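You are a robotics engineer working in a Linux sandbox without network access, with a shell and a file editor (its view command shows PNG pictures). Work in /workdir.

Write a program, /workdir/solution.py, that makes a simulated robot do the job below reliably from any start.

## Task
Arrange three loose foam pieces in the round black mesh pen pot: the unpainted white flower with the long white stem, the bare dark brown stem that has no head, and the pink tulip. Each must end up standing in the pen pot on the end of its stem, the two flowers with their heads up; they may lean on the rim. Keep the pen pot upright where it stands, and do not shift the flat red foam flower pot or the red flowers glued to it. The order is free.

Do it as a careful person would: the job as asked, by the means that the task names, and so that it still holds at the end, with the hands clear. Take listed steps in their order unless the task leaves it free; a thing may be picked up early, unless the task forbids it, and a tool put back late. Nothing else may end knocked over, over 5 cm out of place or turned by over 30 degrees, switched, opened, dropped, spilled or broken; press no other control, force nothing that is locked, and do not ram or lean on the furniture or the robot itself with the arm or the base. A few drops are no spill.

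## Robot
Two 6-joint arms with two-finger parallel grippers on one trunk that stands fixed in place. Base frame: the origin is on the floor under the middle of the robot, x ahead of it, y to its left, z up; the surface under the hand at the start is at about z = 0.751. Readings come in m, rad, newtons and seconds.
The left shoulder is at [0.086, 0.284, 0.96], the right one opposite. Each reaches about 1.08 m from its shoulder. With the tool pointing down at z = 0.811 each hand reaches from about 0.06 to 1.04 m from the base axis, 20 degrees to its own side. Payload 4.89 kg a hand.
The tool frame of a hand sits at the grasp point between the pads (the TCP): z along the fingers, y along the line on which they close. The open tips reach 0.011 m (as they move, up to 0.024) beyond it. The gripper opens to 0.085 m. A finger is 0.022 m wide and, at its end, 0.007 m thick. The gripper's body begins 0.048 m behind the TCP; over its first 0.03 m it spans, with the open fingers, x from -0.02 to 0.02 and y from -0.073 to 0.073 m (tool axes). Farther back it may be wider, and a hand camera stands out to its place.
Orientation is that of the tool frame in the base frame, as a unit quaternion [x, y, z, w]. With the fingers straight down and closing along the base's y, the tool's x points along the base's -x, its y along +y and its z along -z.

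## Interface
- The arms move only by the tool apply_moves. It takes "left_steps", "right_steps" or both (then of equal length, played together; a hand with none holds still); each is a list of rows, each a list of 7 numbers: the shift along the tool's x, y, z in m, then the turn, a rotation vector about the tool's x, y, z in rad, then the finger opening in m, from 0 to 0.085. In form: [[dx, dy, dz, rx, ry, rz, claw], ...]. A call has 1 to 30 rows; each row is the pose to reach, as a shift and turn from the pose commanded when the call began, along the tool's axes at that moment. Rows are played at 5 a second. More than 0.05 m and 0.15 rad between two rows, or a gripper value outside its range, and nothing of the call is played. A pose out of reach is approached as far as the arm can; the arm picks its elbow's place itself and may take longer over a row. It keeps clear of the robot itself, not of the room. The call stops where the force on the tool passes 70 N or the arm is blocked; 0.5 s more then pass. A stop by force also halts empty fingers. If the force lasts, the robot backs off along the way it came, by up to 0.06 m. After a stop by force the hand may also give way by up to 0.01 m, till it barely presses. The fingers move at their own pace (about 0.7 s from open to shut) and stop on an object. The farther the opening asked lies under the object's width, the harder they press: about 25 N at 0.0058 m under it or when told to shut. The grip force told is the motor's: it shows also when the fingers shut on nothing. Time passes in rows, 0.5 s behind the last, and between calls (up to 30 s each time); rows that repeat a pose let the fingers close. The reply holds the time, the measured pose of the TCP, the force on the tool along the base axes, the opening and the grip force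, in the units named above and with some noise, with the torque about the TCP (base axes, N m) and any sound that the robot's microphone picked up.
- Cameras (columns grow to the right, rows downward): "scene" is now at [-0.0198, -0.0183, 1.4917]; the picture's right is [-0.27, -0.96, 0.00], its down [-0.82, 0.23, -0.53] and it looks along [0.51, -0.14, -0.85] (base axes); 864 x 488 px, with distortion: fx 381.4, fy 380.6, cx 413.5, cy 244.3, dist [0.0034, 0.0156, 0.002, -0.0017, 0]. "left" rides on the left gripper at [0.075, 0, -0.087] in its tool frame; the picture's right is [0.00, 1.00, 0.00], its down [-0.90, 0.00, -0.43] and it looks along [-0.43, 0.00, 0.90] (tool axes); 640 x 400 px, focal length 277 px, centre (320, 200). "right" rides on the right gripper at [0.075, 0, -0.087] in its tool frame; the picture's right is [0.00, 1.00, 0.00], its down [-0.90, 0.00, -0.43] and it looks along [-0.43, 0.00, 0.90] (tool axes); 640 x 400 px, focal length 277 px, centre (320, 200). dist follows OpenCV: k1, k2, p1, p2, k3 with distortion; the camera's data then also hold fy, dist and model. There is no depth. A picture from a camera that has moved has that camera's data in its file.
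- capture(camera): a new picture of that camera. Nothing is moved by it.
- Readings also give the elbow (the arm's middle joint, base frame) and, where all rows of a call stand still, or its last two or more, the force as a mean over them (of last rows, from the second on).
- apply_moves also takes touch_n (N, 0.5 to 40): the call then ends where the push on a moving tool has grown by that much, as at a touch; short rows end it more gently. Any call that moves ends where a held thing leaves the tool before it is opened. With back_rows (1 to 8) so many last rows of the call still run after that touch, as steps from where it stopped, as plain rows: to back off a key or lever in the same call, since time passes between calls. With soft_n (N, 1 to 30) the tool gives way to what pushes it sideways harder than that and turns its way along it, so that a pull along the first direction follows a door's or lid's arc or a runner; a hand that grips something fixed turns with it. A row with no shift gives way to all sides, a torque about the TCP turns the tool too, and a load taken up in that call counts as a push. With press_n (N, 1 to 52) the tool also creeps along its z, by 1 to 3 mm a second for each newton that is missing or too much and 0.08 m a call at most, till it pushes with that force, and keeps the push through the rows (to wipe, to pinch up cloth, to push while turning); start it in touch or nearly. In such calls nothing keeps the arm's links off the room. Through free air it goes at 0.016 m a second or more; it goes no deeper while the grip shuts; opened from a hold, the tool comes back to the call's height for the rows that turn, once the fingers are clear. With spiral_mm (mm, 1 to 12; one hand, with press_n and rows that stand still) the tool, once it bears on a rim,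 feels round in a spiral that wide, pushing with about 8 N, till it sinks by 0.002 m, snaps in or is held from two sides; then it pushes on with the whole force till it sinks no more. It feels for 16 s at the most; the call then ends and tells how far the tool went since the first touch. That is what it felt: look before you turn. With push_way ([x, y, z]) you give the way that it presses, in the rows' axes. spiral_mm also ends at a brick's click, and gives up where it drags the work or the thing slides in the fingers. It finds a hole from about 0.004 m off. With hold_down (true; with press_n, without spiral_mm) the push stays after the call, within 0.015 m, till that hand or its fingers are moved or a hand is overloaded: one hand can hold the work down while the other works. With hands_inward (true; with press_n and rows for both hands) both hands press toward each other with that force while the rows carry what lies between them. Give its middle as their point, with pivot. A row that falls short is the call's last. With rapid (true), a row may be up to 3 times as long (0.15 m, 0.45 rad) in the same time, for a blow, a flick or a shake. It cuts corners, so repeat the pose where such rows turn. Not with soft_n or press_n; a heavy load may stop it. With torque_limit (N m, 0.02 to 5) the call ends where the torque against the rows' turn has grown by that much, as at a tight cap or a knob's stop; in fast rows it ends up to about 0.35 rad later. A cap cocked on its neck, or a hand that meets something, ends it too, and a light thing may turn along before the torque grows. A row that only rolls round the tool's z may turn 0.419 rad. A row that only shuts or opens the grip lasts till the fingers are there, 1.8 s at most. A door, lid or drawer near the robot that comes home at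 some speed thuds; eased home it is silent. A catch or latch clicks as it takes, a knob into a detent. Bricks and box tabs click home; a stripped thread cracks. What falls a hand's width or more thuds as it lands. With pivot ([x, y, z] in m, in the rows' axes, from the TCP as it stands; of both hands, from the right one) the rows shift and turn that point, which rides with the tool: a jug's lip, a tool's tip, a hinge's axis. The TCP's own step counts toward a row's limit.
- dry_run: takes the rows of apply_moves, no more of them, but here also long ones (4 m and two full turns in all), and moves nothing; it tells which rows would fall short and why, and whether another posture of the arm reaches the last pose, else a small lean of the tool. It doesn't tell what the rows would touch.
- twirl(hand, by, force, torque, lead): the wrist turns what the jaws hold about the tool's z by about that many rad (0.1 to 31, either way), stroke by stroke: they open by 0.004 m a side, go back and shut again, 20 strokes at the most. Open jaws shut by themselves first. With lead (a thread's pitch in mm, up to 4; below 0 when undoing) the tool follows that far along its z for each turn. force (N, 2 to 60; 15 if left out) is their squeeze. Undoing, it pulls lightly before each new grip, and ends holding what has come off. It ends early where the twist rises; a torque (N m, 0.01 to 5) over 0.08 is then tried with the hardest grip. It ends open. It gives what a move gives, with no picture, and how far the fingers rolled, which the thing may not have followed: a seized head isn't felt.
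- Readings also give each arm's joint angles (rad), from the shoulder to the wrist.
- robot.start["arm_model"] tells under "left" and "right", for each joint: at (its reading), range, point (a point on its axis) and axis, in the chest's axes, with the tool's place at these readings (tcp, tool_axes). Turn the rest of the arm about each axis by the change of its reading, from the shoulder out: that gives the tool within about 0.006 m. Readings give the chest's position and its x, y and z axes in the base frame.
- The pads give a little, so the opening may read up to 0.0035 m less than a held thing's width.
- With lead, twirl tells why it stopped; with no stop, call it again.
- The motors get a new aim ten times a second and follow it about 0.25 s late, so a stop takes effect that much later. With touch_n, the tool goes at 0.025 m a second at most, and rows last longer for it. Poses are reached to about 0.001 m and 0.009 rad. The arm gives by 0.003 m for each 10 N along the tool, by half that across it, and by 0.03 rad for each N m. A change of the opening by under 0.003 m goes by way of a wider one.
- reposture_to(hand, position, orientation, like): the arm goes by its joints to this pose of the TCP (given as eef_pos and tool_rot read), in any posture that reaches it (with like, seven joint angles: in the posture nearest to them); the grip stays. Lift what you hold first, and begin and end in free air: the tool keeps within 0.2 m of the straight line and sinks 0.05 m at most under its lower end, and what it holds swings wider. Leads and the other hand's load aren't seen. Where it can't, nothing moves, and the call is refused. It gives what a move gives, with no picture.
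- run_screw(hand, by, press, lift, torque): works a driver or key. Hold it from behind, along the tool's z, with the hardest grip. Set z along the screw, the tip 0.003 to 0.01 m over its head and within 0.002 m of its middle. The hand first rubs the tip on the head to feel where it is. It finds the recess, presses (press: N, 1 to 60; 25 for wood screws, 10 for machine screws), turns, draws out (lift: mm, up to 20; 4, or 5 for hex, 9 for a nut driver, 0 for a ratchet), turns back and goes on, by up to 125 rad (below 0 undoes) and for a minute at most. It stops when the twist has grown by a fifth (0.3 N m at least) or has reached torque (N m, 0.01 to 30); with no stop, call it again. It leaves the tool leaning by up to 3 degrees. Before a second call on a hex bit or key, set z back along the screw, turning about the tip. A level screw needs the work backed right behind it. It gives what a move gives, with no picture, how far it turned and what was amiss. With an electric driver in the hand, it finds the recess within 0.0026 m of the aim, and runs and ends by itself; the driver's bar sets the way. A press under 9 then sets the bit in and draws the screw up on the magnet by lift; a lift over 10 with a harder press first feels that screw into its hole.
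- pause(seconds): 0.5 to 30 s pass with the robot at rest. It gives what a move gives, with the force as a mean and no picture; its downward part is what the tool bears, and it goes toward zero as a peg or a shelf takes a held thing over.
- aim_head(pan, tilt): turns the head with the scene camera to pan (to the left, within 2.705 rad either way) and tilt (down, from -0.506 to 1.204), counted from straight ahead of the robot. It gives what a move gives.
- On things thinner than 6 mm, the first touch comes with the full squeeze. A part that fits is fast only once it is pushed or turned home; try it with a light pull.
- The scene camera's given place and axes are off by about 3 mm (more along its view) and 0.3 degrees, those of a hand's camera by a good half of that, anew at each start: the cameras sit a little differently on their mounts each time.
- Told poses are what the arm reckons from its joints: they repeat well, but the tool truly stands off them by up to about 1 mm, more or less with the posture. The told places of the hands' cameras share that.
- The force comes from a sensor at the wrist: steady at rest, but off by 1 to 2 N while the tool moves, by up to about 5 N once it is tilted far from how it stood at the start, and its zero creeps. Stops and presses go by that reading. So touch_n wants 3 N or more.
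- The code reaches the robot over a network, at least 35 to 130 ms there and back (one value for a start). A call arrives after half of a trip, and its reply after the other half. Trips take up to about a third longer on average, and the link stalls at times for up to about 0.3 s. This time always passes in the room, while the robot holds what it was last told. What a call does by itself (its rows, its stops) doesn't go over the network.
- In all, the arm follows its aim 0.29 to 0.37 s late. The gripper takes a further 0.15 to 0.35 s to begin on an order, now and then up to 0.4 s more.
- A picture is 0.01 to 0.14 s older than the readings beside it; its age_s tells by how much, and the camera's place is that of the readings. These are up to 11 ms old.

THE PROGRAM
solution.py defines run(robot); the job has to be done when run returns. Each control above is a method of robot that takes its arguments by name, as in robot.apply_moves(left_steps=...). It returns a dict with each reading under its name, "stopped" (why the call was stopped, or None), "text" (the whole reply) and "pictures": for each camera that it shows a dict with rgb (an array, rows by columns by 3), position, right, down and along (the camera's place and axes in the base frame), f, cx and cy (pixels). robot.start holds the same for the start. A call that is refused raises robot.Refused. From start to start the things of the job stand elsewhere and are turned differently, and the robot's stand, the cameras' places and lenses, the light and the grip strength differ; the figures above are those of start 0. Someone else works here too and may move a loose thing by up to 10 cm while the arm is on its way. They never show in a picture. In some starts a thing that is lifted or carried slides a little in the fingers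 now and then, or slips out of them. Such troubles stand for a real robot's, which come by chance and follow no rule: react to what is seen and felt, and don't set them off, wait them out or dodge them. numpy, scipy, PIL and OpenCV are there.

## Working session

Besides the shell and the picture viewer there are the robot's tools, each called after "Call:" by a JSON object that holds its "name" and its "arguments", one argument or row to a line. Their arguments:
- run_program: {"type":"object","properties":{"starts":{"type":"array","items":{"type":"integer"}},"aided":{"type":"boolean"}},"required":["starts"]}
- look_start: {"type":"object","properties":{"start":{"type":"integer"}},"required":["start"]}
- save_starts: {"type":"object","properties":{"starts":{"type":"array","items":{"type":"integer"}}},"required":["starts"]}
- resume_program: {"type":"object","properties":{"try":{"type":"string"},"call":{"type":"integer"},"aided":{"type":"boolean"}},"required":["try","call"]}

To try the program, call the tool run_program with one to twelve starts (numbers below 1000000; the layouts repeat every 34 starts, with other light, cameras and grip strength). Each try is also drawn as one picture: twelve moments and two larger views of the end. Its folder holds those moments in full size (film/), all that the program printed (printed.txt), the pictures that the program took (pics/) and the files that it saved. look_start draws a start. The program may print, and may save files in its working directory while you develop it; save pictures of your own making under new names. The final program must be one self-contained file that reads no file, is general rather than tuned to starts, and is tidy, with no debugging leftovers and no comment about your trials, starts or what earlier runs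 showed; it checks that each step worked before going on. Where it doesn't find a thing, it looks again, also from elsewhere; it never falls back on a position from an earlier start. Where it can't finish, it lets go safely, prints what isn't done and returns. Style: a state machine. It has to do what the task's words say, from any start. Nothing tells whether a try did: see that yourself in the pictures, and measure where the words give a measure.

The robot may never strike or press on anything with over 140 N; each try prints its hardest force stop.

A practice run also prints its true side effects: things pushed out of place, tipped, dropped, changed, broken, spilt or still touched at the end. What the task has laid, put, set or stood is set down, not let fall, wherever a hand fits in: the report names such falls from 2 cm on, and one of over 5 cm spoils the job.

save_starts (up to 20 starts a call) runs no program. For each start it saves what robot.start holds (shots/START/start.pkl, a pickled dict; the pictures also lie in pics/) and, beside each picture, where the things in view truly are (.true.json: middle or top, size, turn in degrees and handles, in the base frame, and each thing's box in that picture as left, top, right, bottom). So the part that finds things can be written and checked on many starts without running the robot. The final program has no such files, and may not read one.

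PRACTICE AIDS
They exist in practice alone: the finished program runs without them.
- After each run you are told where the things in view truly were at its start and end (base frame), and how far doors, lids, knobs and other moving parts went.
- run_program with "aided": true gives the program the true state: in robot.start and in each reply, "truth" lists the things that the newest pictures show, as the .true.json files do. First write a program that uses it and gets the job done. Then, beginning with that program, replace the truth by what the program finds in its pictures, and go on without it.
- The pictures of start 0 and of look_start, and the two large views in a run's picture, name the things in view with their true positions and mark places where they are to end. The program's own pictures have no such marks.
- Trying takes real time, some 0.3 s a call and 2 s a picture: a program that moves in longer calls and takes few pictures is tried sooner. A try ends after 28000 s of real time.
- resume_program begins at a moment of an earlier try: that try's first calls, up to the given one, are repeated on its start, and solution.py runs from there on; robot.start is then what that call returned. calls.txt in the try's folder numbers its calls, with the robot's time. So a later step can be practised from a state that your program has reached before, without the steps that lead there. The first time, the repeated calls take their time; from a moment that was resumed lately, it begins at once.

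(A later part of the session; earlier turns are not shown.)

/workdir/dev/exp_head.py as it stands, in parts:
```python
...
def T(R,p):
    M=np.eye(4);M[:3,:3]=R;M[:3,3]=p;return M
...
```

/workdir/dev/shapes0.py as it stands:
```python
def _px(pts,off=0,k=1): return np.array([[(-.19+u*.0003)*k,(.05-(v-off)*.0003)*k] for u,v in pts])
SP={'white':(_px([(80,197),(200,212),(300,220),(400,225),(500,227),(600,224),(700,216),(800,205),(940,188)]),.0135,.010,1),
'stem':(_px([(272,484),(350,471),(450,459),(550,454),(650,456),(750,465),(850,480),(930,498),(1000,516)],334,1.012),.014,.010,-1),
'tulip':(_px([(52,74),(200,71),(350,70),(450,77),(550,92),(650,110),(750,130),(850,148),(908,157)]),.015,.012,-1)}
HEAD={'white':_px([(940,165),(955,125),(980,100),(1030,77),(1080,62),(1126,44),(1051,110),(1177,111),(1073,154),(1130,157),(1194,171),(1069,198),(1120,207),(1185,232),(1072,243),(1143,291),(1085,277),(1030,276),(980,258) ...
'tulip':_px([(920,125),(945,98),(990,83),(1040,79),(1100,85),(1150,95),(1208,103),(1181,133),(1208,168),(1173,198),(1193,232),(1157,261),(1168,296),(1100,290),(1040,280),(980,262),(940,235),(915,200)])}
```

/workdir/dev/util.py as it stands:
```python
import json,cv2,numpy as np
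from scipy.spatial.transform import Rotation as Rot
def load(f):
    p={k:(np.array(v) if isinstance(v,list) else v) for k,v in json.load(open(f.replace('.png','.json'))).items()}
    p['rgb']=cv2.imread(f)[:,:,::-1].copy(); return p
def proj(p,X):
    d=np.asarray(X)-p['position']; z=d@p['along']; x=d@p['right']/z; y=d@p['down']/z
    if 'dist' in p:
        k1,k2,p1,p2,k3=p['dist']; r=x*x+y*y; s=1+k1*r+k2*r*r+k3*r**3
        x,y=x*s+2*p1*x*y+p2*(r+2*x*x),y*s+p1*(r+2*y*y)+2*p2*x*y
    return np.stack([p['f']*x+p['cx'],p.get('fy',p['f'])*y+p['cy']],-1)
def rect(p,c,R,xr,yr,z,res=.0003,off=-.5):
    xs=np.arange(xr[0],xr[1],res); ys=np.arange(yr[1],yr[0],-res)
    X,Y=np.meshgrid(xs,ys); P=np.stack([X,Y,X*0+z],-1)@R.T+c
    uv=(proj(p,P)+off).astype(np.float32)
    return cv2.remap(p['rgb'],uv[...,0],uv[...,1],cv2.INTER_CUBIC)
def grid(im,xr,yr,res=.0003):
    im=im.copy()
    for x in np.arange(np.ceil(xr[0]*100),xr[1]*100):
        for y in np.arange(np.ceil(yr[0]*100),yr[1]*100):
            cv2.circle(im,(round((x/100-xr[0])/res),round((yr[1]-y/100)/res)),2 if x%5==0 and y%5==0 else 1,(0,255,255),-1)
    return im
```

Call:
{"name": "run_program", "arguments": {
  "starts": [1],
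  "aided": true
}}

```text
start 1: the program ran to its end; ended at 48 s after 26 calls; force stops 0; side effects: pink flower broken; picture: runs/006_start1/film.png
truly, at the start (base frame, m): unpainted foam flower middle [0.398, -0.238, 0.755], turned -136.0 degrees; pen pot top [0.414, 0.008, 0.754], turned 103.0 degrees; foam stem middle [0.37, 0.2, 0.755], turned -16.0 degrees; foam tulip middle [0.698, 0.004, 0.799], turned 89.0 degrees; foam offcut middle [0.679, 0.351, 0.819], turned 96.0 degrees; foam offcut middle [0.722, 0.228, 0.823], turned 94.0 degrees; foam offcut middle [0.678, 0.233, 0.789], turned 2.0 degrees; foam offcut middle [0.704, 0.328, 0.81], turned 144.0 degrees; foam offcut middle [0.731, 0.222, 0.806], turned 67.0 degrees; pen pot middle [0.414, 0.008, 0.799], turned 103.0 degrees; foam offcut middle [0.778, 0.357, 0.828], turned 121.0 degrees; foam offcut middle [0.692, 0.417, 0.786], turned 65.0 degrees; foam flower middle [0.811, -0.124, 0.791], turned 90.0 degrees; foam offcut middle [0.78, 0.338, 0.806], turned 101.0 degrees; foam flower middle [0.809, -0.046, 0.791], turned 90.0 degrees; foam bar middle [0.731, 0.428, 0.795], turned 29.0 degrees
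truly, at the end (base frame, m): unpainted foam flower middle [0.396, -0.238, 0.755], turned -134.0 degrees; pen pot top [0.414, 0.008, 0.754], turned 103.0 degrees; foam stem middle [0.37, 0.2, 0.755], turned -16.0 degrees; foam tulip middle [0.699, 0.004, 0.798], turned 89.0 degrees; foam flower middle [0.806, 0.033, 0.791], turned 90.0 degrees; foam flower middle [0.809, -0.046, 0.791], turned 90.0 degrees; foam flower middle [0.811, -0.124, 0.791], turned 90.0 degrees; foam flower middle [0.835, 0.084, 0.791], turned 90.0 degrees; foam flower middle [0.854, -0.163, 0.791], turned 90.0 degrees; foam scrap middle [0.871, 0.102, 0.786], turned 133.0 degrees; foam crumb middle [0.819, 0.152, 0.784], turned 91.0 degrees; foam leaf middle [0.797, 0.167, 0.785], turned 126.0 degrees; foam scrap middle [0.855, 0.127, 0.786], turned 134.0 degrees; foam offcut middle [0.722, 0.228, 0.823], turned 94.0 degrees; foam offcut middle [0.731, 0.222, 0.806], turned 67.0 degrees; foam scrap middle [0.879, 0.124, 0.786], turned 45.0 degrees
truly, parts that move: wooden box lid turns from 0 (shut) to 100 (open) degrees: -0 at the start, -0 to -0 on the way, -0 at the end
, 2.279, -2.553] None [] 1.9
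right t 25.7 to [ 0.7144 -0.0069  0.8267] err [-0.5  0.2 -0. ] [-0.0016 -0.0026 -0.0013] F [0.3, 0.1, -1.5] open 0.0319 0.0 q [0.593, 0.883, 0.0, 1.372, 2.498, 2.274, -2.569] None [] 1.9
right t 27.6 to [ 0.7144 -0.0069  0.8267] err [-0.4  0.1 -0.1] [-0.0021 -0.0031  0.0006] F [0.3, -0.2, -1.7] open 0.0151 42.6 q [0.593, 0.883, 0.0, 1.372, 2.498, 2.274, -2.569] None [] 3.2
SQ tulip 0 0.0151 42.6
right t 32.9 to [ 0.7144 -0.0069  0.8267] err [-0.4  0.1 -0.1] [-0.0016 -0.0026 -0.0013] F [0.7, -0.4, -1.7] open 0.0252 0.0 q [0.593, 0.883, 0.0, 1.372, 2.498, 2.274, -2.569] None [] 3.2
right t 34.6 to [ 0.7144 -0.0069  1.0267] err [-0.2 -0.1  0.1] [0.0004 0.0011 0.0002] F [0.2, 0.2, -1.9] open 0.0252 0.0 q [0.592, 0.649, 0.0, 1.223, 2.122, 2.274, -2.573] None [] 2.6
left t 36.8 to [0.4336 0.1884 0.9269] err [36.3 24.  60.6] [ 0.0668 -0.2861 -0.2138] F [-0.9, 0.1, -1.8] open 0.0325 0.1 q [0.195, 0.122, 0.0, 1.796, 1.611, 1.613, -0.019] None [] 1.8
left t 37.8 to [0.4336 0.1884 0.8069] err [ 37.2  24.2 177.6] [ 0.0668 -0.2861 -0.2138] F [-0.4, 0.4, -1.8] open 0.0325 0.1 q [0.195, 0.127, 0.0, 1.799, 1.618, 1.613, -0.021] None [] 0.9
left t 38.7 to [0.4336 0.1884 0.7769] err [ 37.1  24.2 207.6] [ 0.0668 -0.2861 -0.2138] F [-0.5, 0.1, -1.9] open 0.0325 0.0 q [0.195, 0.126, 0.0, 1.799, 1.618, 1.613, -0.021] None [] 1.1
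left t 40.6 to [0.4336 0.1884 0.7769] err [ 37.3  24.3 206.9] [ 0.0668 -0.2861 -0.2138] F [-0.8, -0.1, -2.1] open 0.0 34.6 q [0.195, 0.127, 0.0, 1.801, 1.62, 1.613, -0.021] None [] 3.1
SQ stem 0 0.0 34.6
left t 46.1 to [0.4336 0.1884 0.7769] err [ 37.3  24.3 206.9] [ 0.0668 -0.2861 -0.2138] F [-0.6, -0.5, -2.4] open 0.0249 0.0 q [0.195, 0.127, 0.0, 1.801, 1.62, 1.613, -0.021] None [] 2.6
left t 47.9 to [0.4336 0.1884 0.9769] err [-20.5  30.7 198. ] [ 0.066  -0.2899 -0.2142] F [-1.1, 0.3, -2.4] open 0.0249 0.0 q [0.204, -0.058, 0.0, 1.497, 1.134, 1.609, -0.01] None [] 1.9
{'stopped': None, 'text': 'left hand would fall short: row 2 (row 2: joint 3 at its end (1 is at the shoulder); short by 0.974 m and 0.0 rad; no clear posture reaches the last pose from here)', 'left hand would fall short': 'row 2 (row 2: joint 3 at its end (1 is at the shoulder); short by 0.974 m and 0.0 rad; no clear posture reaches the last pose from here)', 'pictures': {}}
{'stopped': None, 'text': 'every row is in reach', 'every row is in reach': '', 'pictures': {}}
20 is not a number from -6.98132 to 6.98132
20 is not a number from -6.98132 to 6.98132
```

```bash
cd /workdir; grep -E "^SQ" runs/006*/printed.txt; python3 - <<'EOF'
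import cv2,numpy as np
ims=[cv2.imread(f'shots/{i}/pics/000_{h}.png').astype(float) for i in range(34) for h in('left','right')]
m=np.mean(ims,0)[220:400,120:520]
a=cv2.imread('runs/003_start1/pics/004_right.png')[220:400,120:520]
b=cv2.imread('runs/003_start1/pics/036_left.png')[220:400,120:520]
cv2.imwrite('dev/z.png',cv2.resize((255*(np.vstack([m,a,b])/255)**.6).astype(np.uint8),None,fx=2.5,fy=2.5,interpolation=cv2.INTER_CUBIC))
EOF
```

```text
SQ white 0.009 0.0137 24.3
SQ tulip 0 0.0151 42.6
SQ stem 0 0.0 34.6
```

View /workdir/dev/z.png

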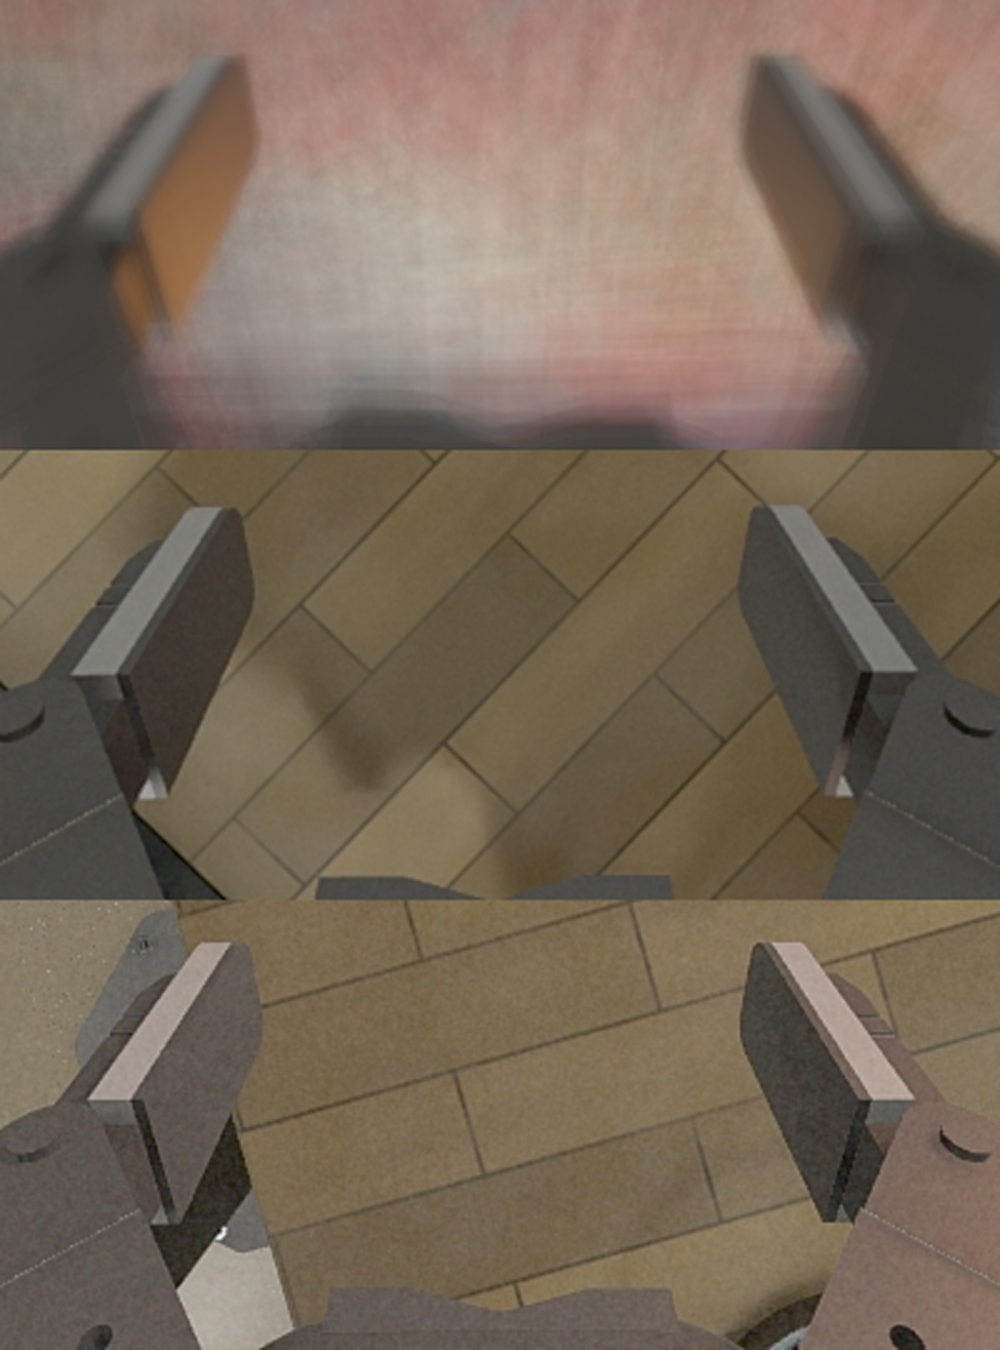

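```bash
cd /workdir/dev; cat > t3.py <<'EOF'
from util import *
import pickle
exec(open('shapes0.py').read())
np.set_printoptions(precision=2,suppress=True,linewidth=200)
def feat(c):
    l=np.log(np.asarray(c,np.float32)+6); return np.stack([l.mean(-1),l[...,2]-l[...,1],l[...,0]-l[...,1]],-1)
def truth(i):
    seen={}
    for c in ['scene','left','right']:
        for t in json.load(open(f'../shots/{i}/pics/000_{c}.true.json'))['things']: seen[t['name']]=t
    return seen
def col(p,X):
    uv=(proj(p,X)-.5).round().astype(int); h,w=p['rgb'].shape[:2]; ok=(uv>=0).all(1)&(uv[:,0]<w)&(uv[:,1]<h)
    return np.median(p['rgb'][uv[ok,1],uv[ok,0]],0) if ok.sum()>3 else np.full(3,np.nan)
if __name__=='__main__':
  for i in range(0,34,2):
    t=truth(i); p=load(f'../shots/{i}/pics/000_scene.png')
    X,Y=np.meshgrid(np.linspace(.38,.54,20),np.linspace(-.4,.4,50)); wood=col(p,np.c_[X.ravel(),Y.ravel(),X.ravel()*0+.75])
    out=[]
    for n,k,dy in(('foam stem','stem',0),('unpainted foam flower','white',90)):
        R=Rot.from_euler('z',t[n]['yaw']+dy,degrees=True).as_matrix(); s=SP[k][0]
        out.append(feat(col(p,np.c_[s,s[:,0]*0+.005]@R.T+t[n]['centre']))-feat(wood))
    out.append(feat(col(p,np.array(t['foam tulip']['centre'])+np.c_[np.linspace(-.1,-.15,9),np.zeros(9)+.005,np.zeros(9)+.01]))-feat(wood))
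    print(i,wood,feat(wood),*out)
  ims=[]
  for f in ['../shots/2/pics/000_scene.png','../runs/003_start1/pics/034_left.png','../runs/004_start1/pics/048_left.png','../runs/003_start1/pics/023_right.png']:
    im=cv2.resize(load(f)['rgb'],(640,400)); F=feat(cv2.GaussianBlur(im.astype(np.float32),(0,0),.7))
    ims.append(np.hstack([np.clip((F[...,0]-2.8)*90,0,255),np.clip(200+F[...,1]*300,0,255),np.clip(128+(F[...,1]+F[...,2])*300,0,255)]))
  cv2.imwrite('z.png',np.vstack(ims).astype(np.uint8))
EOF
python3 t3.py
```

```text
0 [56. 43. 26.] [ 3.83 -0.43  0.24] [-0.12  0.23  0.01] [ 1.58  0.37 -0.25] [0.83 0.64 0.57]
2 [46. 36. 21.] [ 3.66 -0.44  0.21] [ 0.14  0.22 -0.09] [ 1.11  0.33 -0.21] [0.84 0.62 0.6 ]
4 [45. 34. 18.] [ 3.6  -0.51  0.24] [-0.08  0.28 -0.03] [ 1.26  0.38 -0.24] [0.84 0.68 0.57]
6 [52. 40. 25.] [ 3.77 -0.39  0.23] [-0.05  0.23  0.03] [ 1.18  0.32 -0.22] [0.88 0.6  0.54]
8 [45.5 33.  20. ] [ 3.62 -0.41  0.28] [ 0.08  0.13 -0.1 ] [ 1.38  0.37 -0.25] [0.79 0.65 0.59]
10 [56. 45. 28.] [ 3.86 -0.41  0.2 ] [-0.09  0.28 -0.04] [ 1.31  0.35 -0.21] [0.94 0.63 0.56]
12 [61. 47. 31.] [ 3.93 -0.36  0.23] [ 0.05  0.13 -0.03] [ 1.24  0.33 -0.25] [0.89 0.63 0.56]
14 [52. 41. 25.] [ 3.78 -0.42  0.21] [-0.14  0.28 -0.06] [ 1.37  0.36 -0.24] [1.03 0.64 0.53]
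16 [50. 40. 27.] [ 3.78 -0.33  0.2 ] [ 0.16  0.21 -0.09] [ 1.2   0.33 -0.24] [0.73 0.64 0.59]
18 [49.5 38.  20. ] [ 3.69 -0.53  0.23] [-0.13  0.37  0.03] [ 1.57  0.43 -0.24] [0.82 0.67 0.58]
20 [38. 37. 28.] [ 3.69 -0.23  0.02] [-0.09  0.26  0.09] [ 1.7   0.31 -0.24] [0.81 0.58 0.61]
22 [51. 37. 20.] [ 3.69 -0.5   0.28] [-0.17  0.3  -0.02] [ 1.18  0.38 -0.25] [0.79 0.66 0.52]
24 [59. 49. 33.] [ 3.95 -0.34  0.17] [0.18 0.27 0.  ] [ 0.62  0.29 -0.15] [1.05 0.59 0.6 ]
26 [68. 53. 34.] [ 4.02 -0.39  0.23] [ 0.11  0.22 -0.09] [ 1.06  0.33 -0.21] [0.9  0.59 0.52]
28 [86. 62. 36.] [ 4.16 -0.48  0.3 ] [-0.1   0.23 -0.05] [ 1.    0.32 -0.23] [0.82 0.6  0.5 ]
30 [49. 35. 20.] [ 3.66 -0.46  0.29] [ 0.01  0.26 -0.07] [ 0.72  0.36 -0.21] [0.93 0.61 0.5 ]
32 [49. 37. 21.] [ 3.69 -0.47  0.25] [ 0.34  0.35 -0.11] [ 1.18  0.36 -0.23] [0.89 0.62 0.53]
```

View /workdir/dev/z.png

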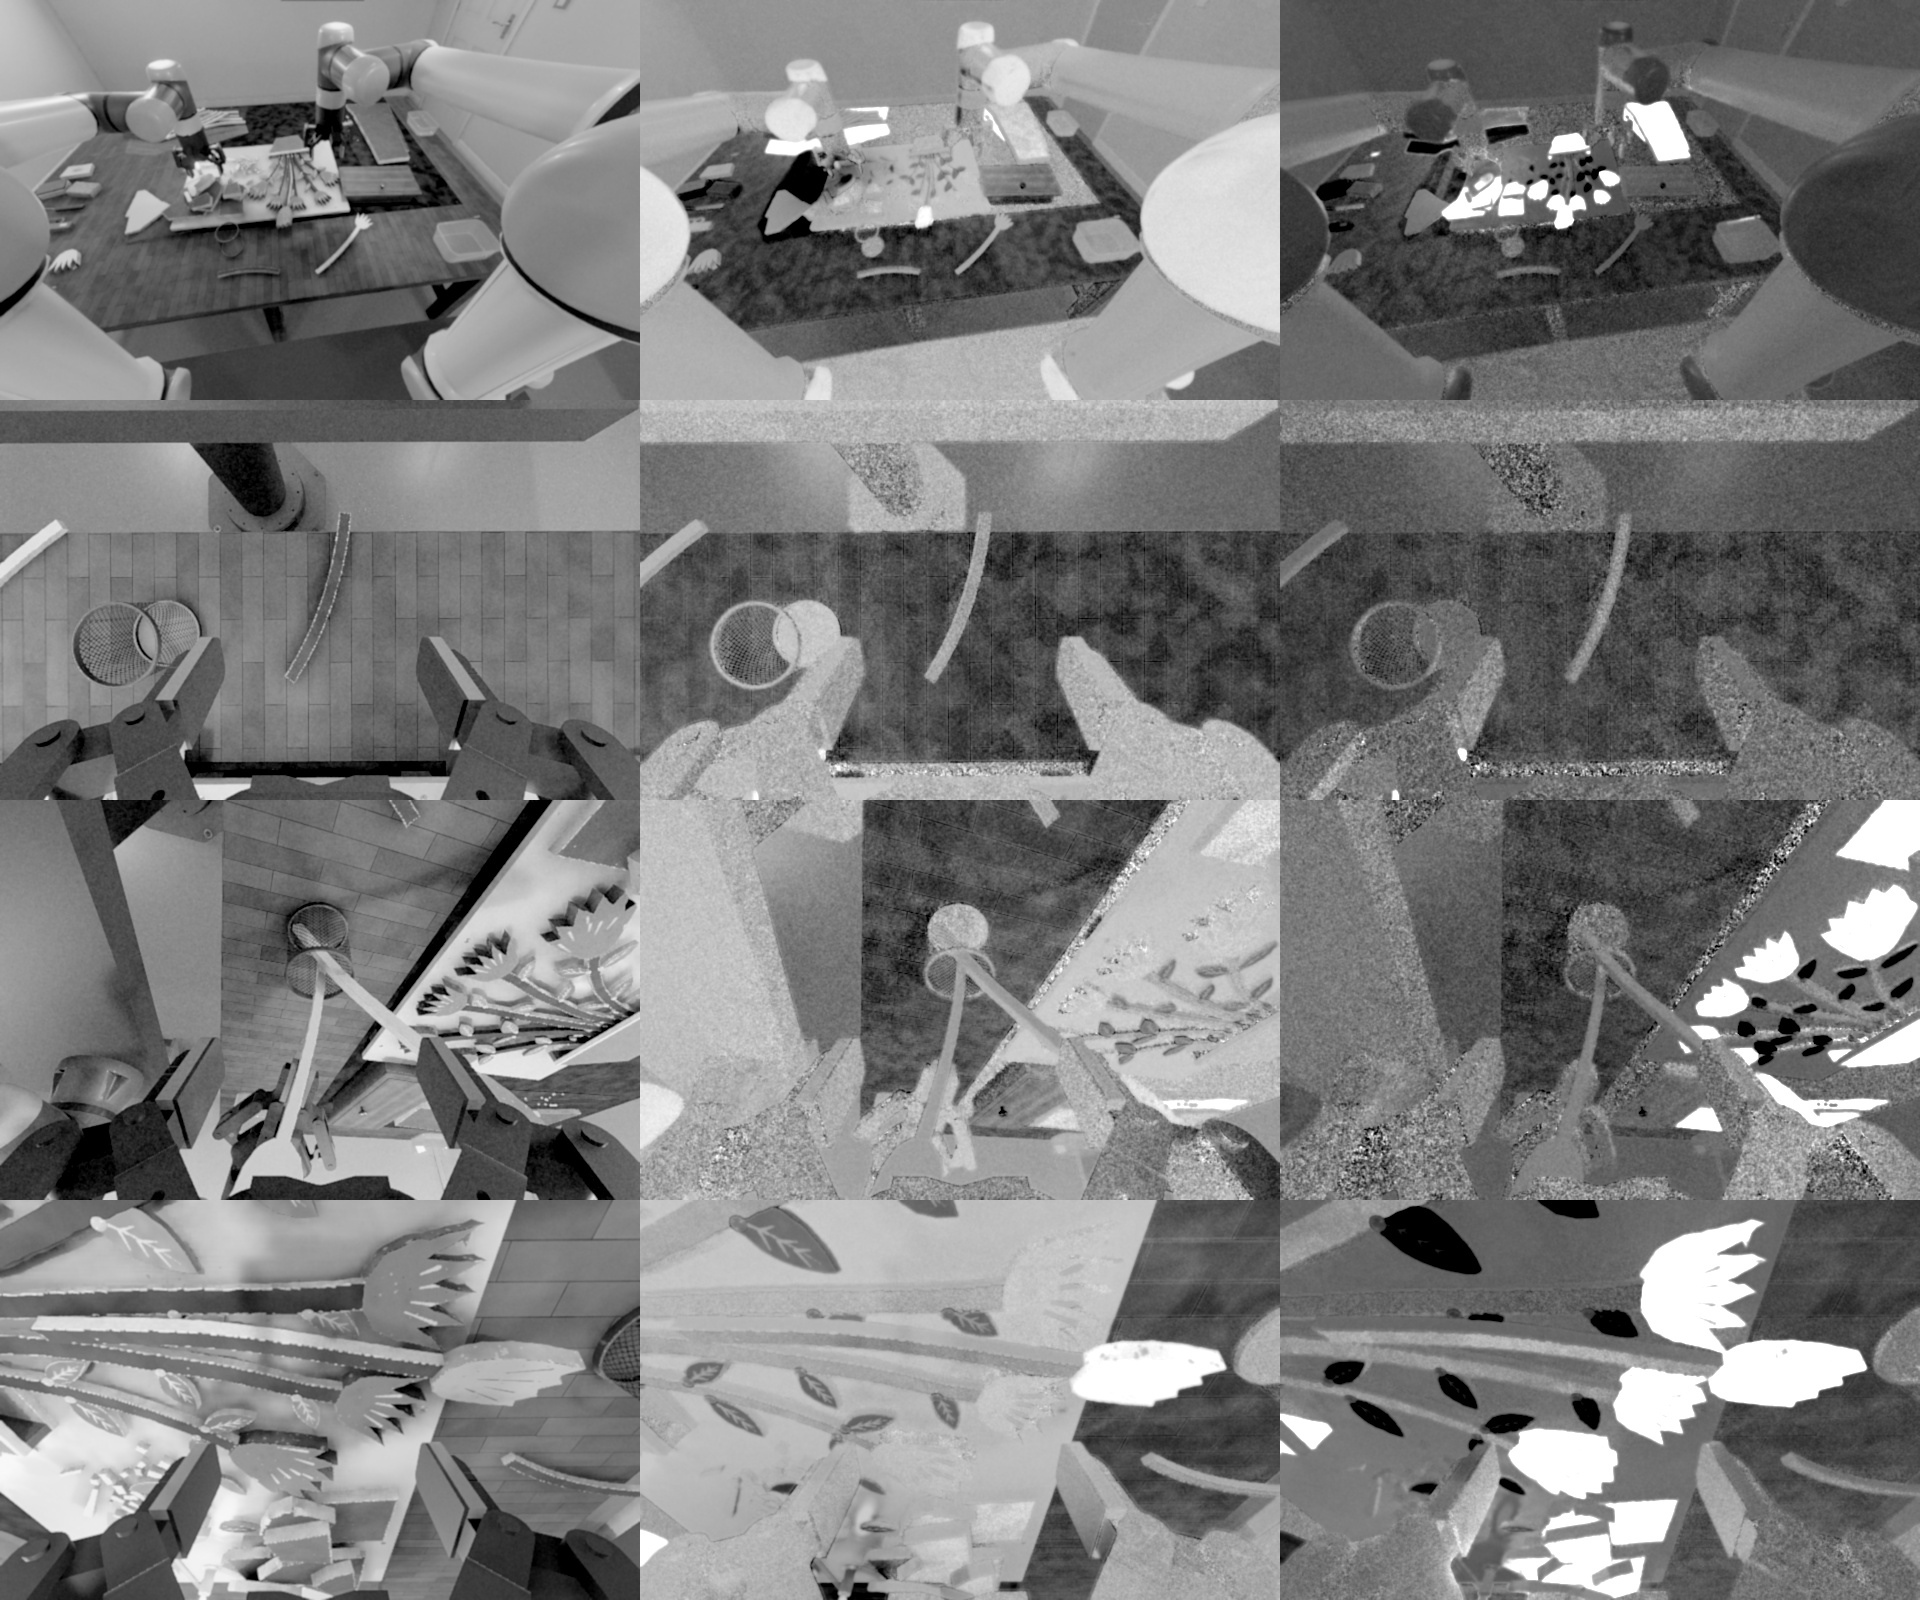

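```bash
cd /workdir/dev; cat > t4.py <<'EOF'
from util import *
import pickle
from scipy.ndimage import map_coordinates
np.set_printoptions(precision=2,suppress=True,linewidth=200)
# told camera mount, in the tool frame
for i in range(0,34,6):
    s=pickle.load(open(f'../shots/{i}/start.pkl','rb'))
    for h in('left','right'):
        p=s['pictures'][h];R=Rot.from_quat(s[h+'_tool_rot']).as_matrix()
        print((p['position']-s[h+'_eef_pos'])@R*1000,(p['along']@R)*100,end=' | ')
    print()
CR=np.array([[0,1,0],[-0.9031,0,-0.4295],[-0.4295,0,0.9031]]).T; CP=np.array([.075,0,-.087])
def climb(f,sp,rounds=14,n=200):
    rng=np.random.default_rng(0);m=np.zeros(len(sp));C=np.diag(np.square(sp))
    for _ in range(rounds):
        x=rng.multivariate_normal(m,C,n);s=f(x);e=x[np.argsort(-s)[:n//8]];C=.3*C+.7*(e-m).T@(e-m)/len(e);m=e.mean(0)
    return m,f(m[None])[0]
def probes(y0,y1,z0,z1):
    a=[];b=[]
    for s in(1,-1):
        for d in(.0003,.001):
            for z in np.linspace(z0+.002,z1-.002,6):
                a+=[[.011,s*(y0+d),z],[.011,s*(y1-d),z]];b+=[[.011,s*(y0-d),z],[.011,s*(y1+d),z]]
            for y in np.linspace(y0+.001,y1-.001,4):
                a+=[[.011,s*y,z0+1.5*d],[.011,s*y,z1-2*d]];b+=[[.011,s*y,z0-1.5*d],[.011,s*y,z1+2*d]]
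    return np.array([a,b])
def sc(L,P,x):
    c=(P[None]-(CP+x)[:,None,None])@CR;uv=c[...,:2]/c[...,2:]*277.4+[319.5,199.5]
    v=map_coordinates(L,[uv[...,1],uv[...,0]],order=1);return np.tanh(np.abs(v[:,0]-v[:,1])/.6).mean(1)
def bp(u,v):
    d=CR@[(u-320)/277.4,(v-200)/277.4,1];return (CP+d*(.011-CP[0])/d[0])*1000
for u,v in [(192,507),(222,507),(119,673),(75,673),(769,507),(799,507),(916,672),(871,672)]: print(bp(120+u/2.5,220+(v-450)/2.5))
def lum(f): return np.log(cv2.GaussianBlur(load(f)['rgb'].astype(np.float32),(0,0),.6)+6).mean(2)
P=probes(.0442,.0503,-.0265,.011)
import glob
for f in sorted(glob.glob('../runs/003_start1/pics/*t.png')):
    L=lum(f);m,s=climb(lambda x:sc(L,P,x),[.002]*3);print(f[-13:],m*1000,round(s,2))
r=[]
for f in sorted(glob.glob('../shots/*/pics/*t.png')):
    L=lum(f);m,s=climb(lambda x:sc(L,P,x),[.002]*3);r.append([*(m@CR*1000),s])
r=np.array(r);print(r.mean(0),r.std(0),r.min(0),r.max(0))
EOF
python3 t4.py; grep -ho '{"name": "candle[^}]*}' ../shots/*/pics/*.true.json | head -3;  grep -ho '{"name": "wooden[^}]*}' ../shots/*/pics/*.true.json | head -3
```

```text
[ 75.8   0.7 -87. ] [-42.91  -0.01  90.32] | [ 75.6  -0.7 -87.4] [-42.98   0.01  90.29] | 
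[ 73.7  -0.7 -87.4] [-43.06   0.1   90.25] | [ 74.8   1.1 -87.4] [-43.09   0.14  90.24] | 
[ 74.75  -0.9  -87.4 ] [-42.98  -0.12  90.29] | [ 74.5   0.2 -87.3] [-43.14  -0.09  90.22] | 
[ 74.77   1.   -87.25] [-43.14   0.12  90.21] | [ 76.28   0.15 -87.65] [-43.12   0.17  90.23] | 
[ 76.1   -0.32 -87.5 ] [-42.95  -0.11  90.31] | [ 74.97  -1.   -87.35] [-43.04  -0.09  90.25] | 
[ 73.85  -0.3  -87.6 ] [-43.07  -0.1   90.25] | [ 75.12   1.05 -87.65] [-43.03  -0.17  90.27] | 
[ 11.   -49.97   7.15]
[ 11.   -45.1    7.15]
[ 11.   -44.79 -27.16]
[ 11.   -49.96 -27.16]
[11.   43.64  7.15]
[11.   48.51  7.15]
[ 11.    48.99 -27.01]
[ 11.    43.69 -27.01]
/000_left.png [-1.04 -0.19 -1.76] 0.58
000_right.png [-0.01  0.65  0.7 ] 0.56
002_right.png [0.17 0.56 3.49] 0.58
004_right.png [0.13 0.54 0.65] 0.55
008_right.png [0.11 0.57 2.19] 0.53
010_right.png [0.1  0.61 0.6 ] 0.58
012_right.png [0.09 0.55 0.7 ] 0.54
015_right.png [0.71 1.02 3.16] 0.6
017_right.png [0.5  0.98 0.45] 0.54
021_right.png [-0.02  0.55  0.86] 0.58
023_right.png [0.71 1.03 0.58] 0.59
025_right.png [-0.02  0.54  0.52] 0.54
028_right.png [0.1 0.6 0.6] 0.59
030_right.png [0.6  0.11 1.85] 0.65
/034_left.png [-1.05 -0.11 -1.21] 0.5
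/036_left.png [-0.94 -0.19  0.86] 0.58
/039_left.png [-1.02 -0.15  1.03] 0.66
[ 0.03 -0.85 -0.34  0.58] [1.01 1.2  2.18 0.04] [-2.36 -3.55 -6.84  0.49] [2.61 1.69 4.68 0.68]
{"name": "candle stub", "centre": [0.831, 0.407, 0.801], "size": [0.03, 0.03, 0.038], "yaw": 90.0, "tilt": 0, "foot_top_z": [0.782, 0.82], "box": [298, 267, 318, 297]}
{"name": "candle stub", "centre": [0.831, 0.407, 0.801], "size": [0.03, 0.03, 0.038], "yaw": 90.0, "tilt": 0, "foot_top_z": [0.782, 0.82], "box": [593, 278, 627, 302]}
{"name": "candle stub", "centre": [0.831, 0.407, 0.801], "size": [0.03, 0.03, 0.038], "yaw": 90.0, "tilt": 0, "foot_top_z": [0.782, 0.82], "box": [231, 173, 245, 189]}
{"name": "wooden box lid", "centre": [0.7, -0.476, 0.819], "handles": [[0.643, -0.471, 0.845]], "moves": "turns", "axis": [0.09, 1.0, 0.0], "pivot": [0.781, -0.483, 0.809], "now": -0.0, "shut_open": [0.0, 100.0]}
{"name": "wooden box lid", "centre": [0.7, -0.476, 0.819], "handles": [[0.643, -0.471, 0.845]], "moves": "turns", "axis": [0.09, 1.0, 0.0], "pivot": [0.781, -0.483, 0.809], "now": -0.0, "shut_open": [0.0, 100.0], "box": [0, 16, 377, 225]}
{"name": "wooden box lid", "centre": [0.7, -0.476, 0.819], "handles": [[0.643, -0.471, 0.845]], "moves": "turns", "axis": [0.09, 1.0, 0.0], "pivot": [0.781, -0.483, 0.809], "now": -0.0, "shut_open": [0.0, 100.0], "box": [517, 190, 657, 242]}
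```

```bash
cd /workdir/dev; python3 - <<'EOF'
s=open('t4.py').read()
s=s[:s.index("# told")]+s[s.index("CR=np"):s.index("def bp")]+s[s.index("def lum"):s.index("P=probes(.0442")]
s+='''
import glob
P=probes(.0443,.0494,-.0265,.0078)
for f in sorted(glob.glob('../runs/003_start1/pics/*t.png')):
    L=lum(f);m,s=climb(lambda x:sc(L,P,x),[.002]*3);print(f[-13:],m*1000,round(s,2),end=';')
r=[]
for i in range(34):
  st=pickle.load(open(f'../shots/{i}/start.pkl','rb'))
  for h in('left','right'):
    p=st['pictures'][h];R=Rot.from_quat(st[h+'_tool_rot']).as_matrix();told=(p['position']-st[h+'_eef_pos'])@R
    L=lum(f'../shots/{i}/pics/000_{h}.png');m,s=climb(lambda x:sc(L,P,x),[.002]*3);r.append([*(m@CR*1000),*((m+CP-told)@CR*1000),s])
r=np.array(r);print();print(r.mean(0),r.std(0),r.min(0),r.max(0),sep='\\n')
'''
exec(s)
EOF
```

```text
/000_left.png [-1.61 -0.18 -1.08] 0.7;000_right.png [-0.56  0.5   1.35] 0.66;002_right.png [-0.42  0.54  1.16] 0.8;004_right.png [-0.43  0.57  1.14] 0.76;008_right.png [-0.53  0.51  1.52] 0.64;010_right.png [-0.39  0.58  1.24] 0.67;012_right.png [-0.43  0.56  1.11] 0.66;015_right.png [-0.48  0.54  2.51] 0.66;017_right.png [-0.48  0.48  1.66] 0.68;021_right.png [-0.53  0.57  1.13] 0.66;023_right.png [-0.6   0.47  1.43] 0.63;025_right.png [-0.45  0.56  1.16] 0.7;028_right.png [-0.43  0.56  1.1 ] 0.69;030_right.png [-0.46  0.54  1.12] 0.77;/034_left.png [-1.6  -0.19 -1.1 ] 0.79;/036_left.png [-1.58 -0.23 -1.21] 0.8;/039_left.png [-1.63 -0.18 -1.05] 0.78;
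[ 0.1  -0.04 -0.3  -0.01 -0.04  0.1   0.7 ]
[0.97 0.92 1.86 1.24 1.05 1.9  0.06]
[-1.86 -2.   -5.5  -2.66 -2.37 -4.78  0.57]
[2.45 1.92 3.96 2.99 2.05 4.56 0.84]
```

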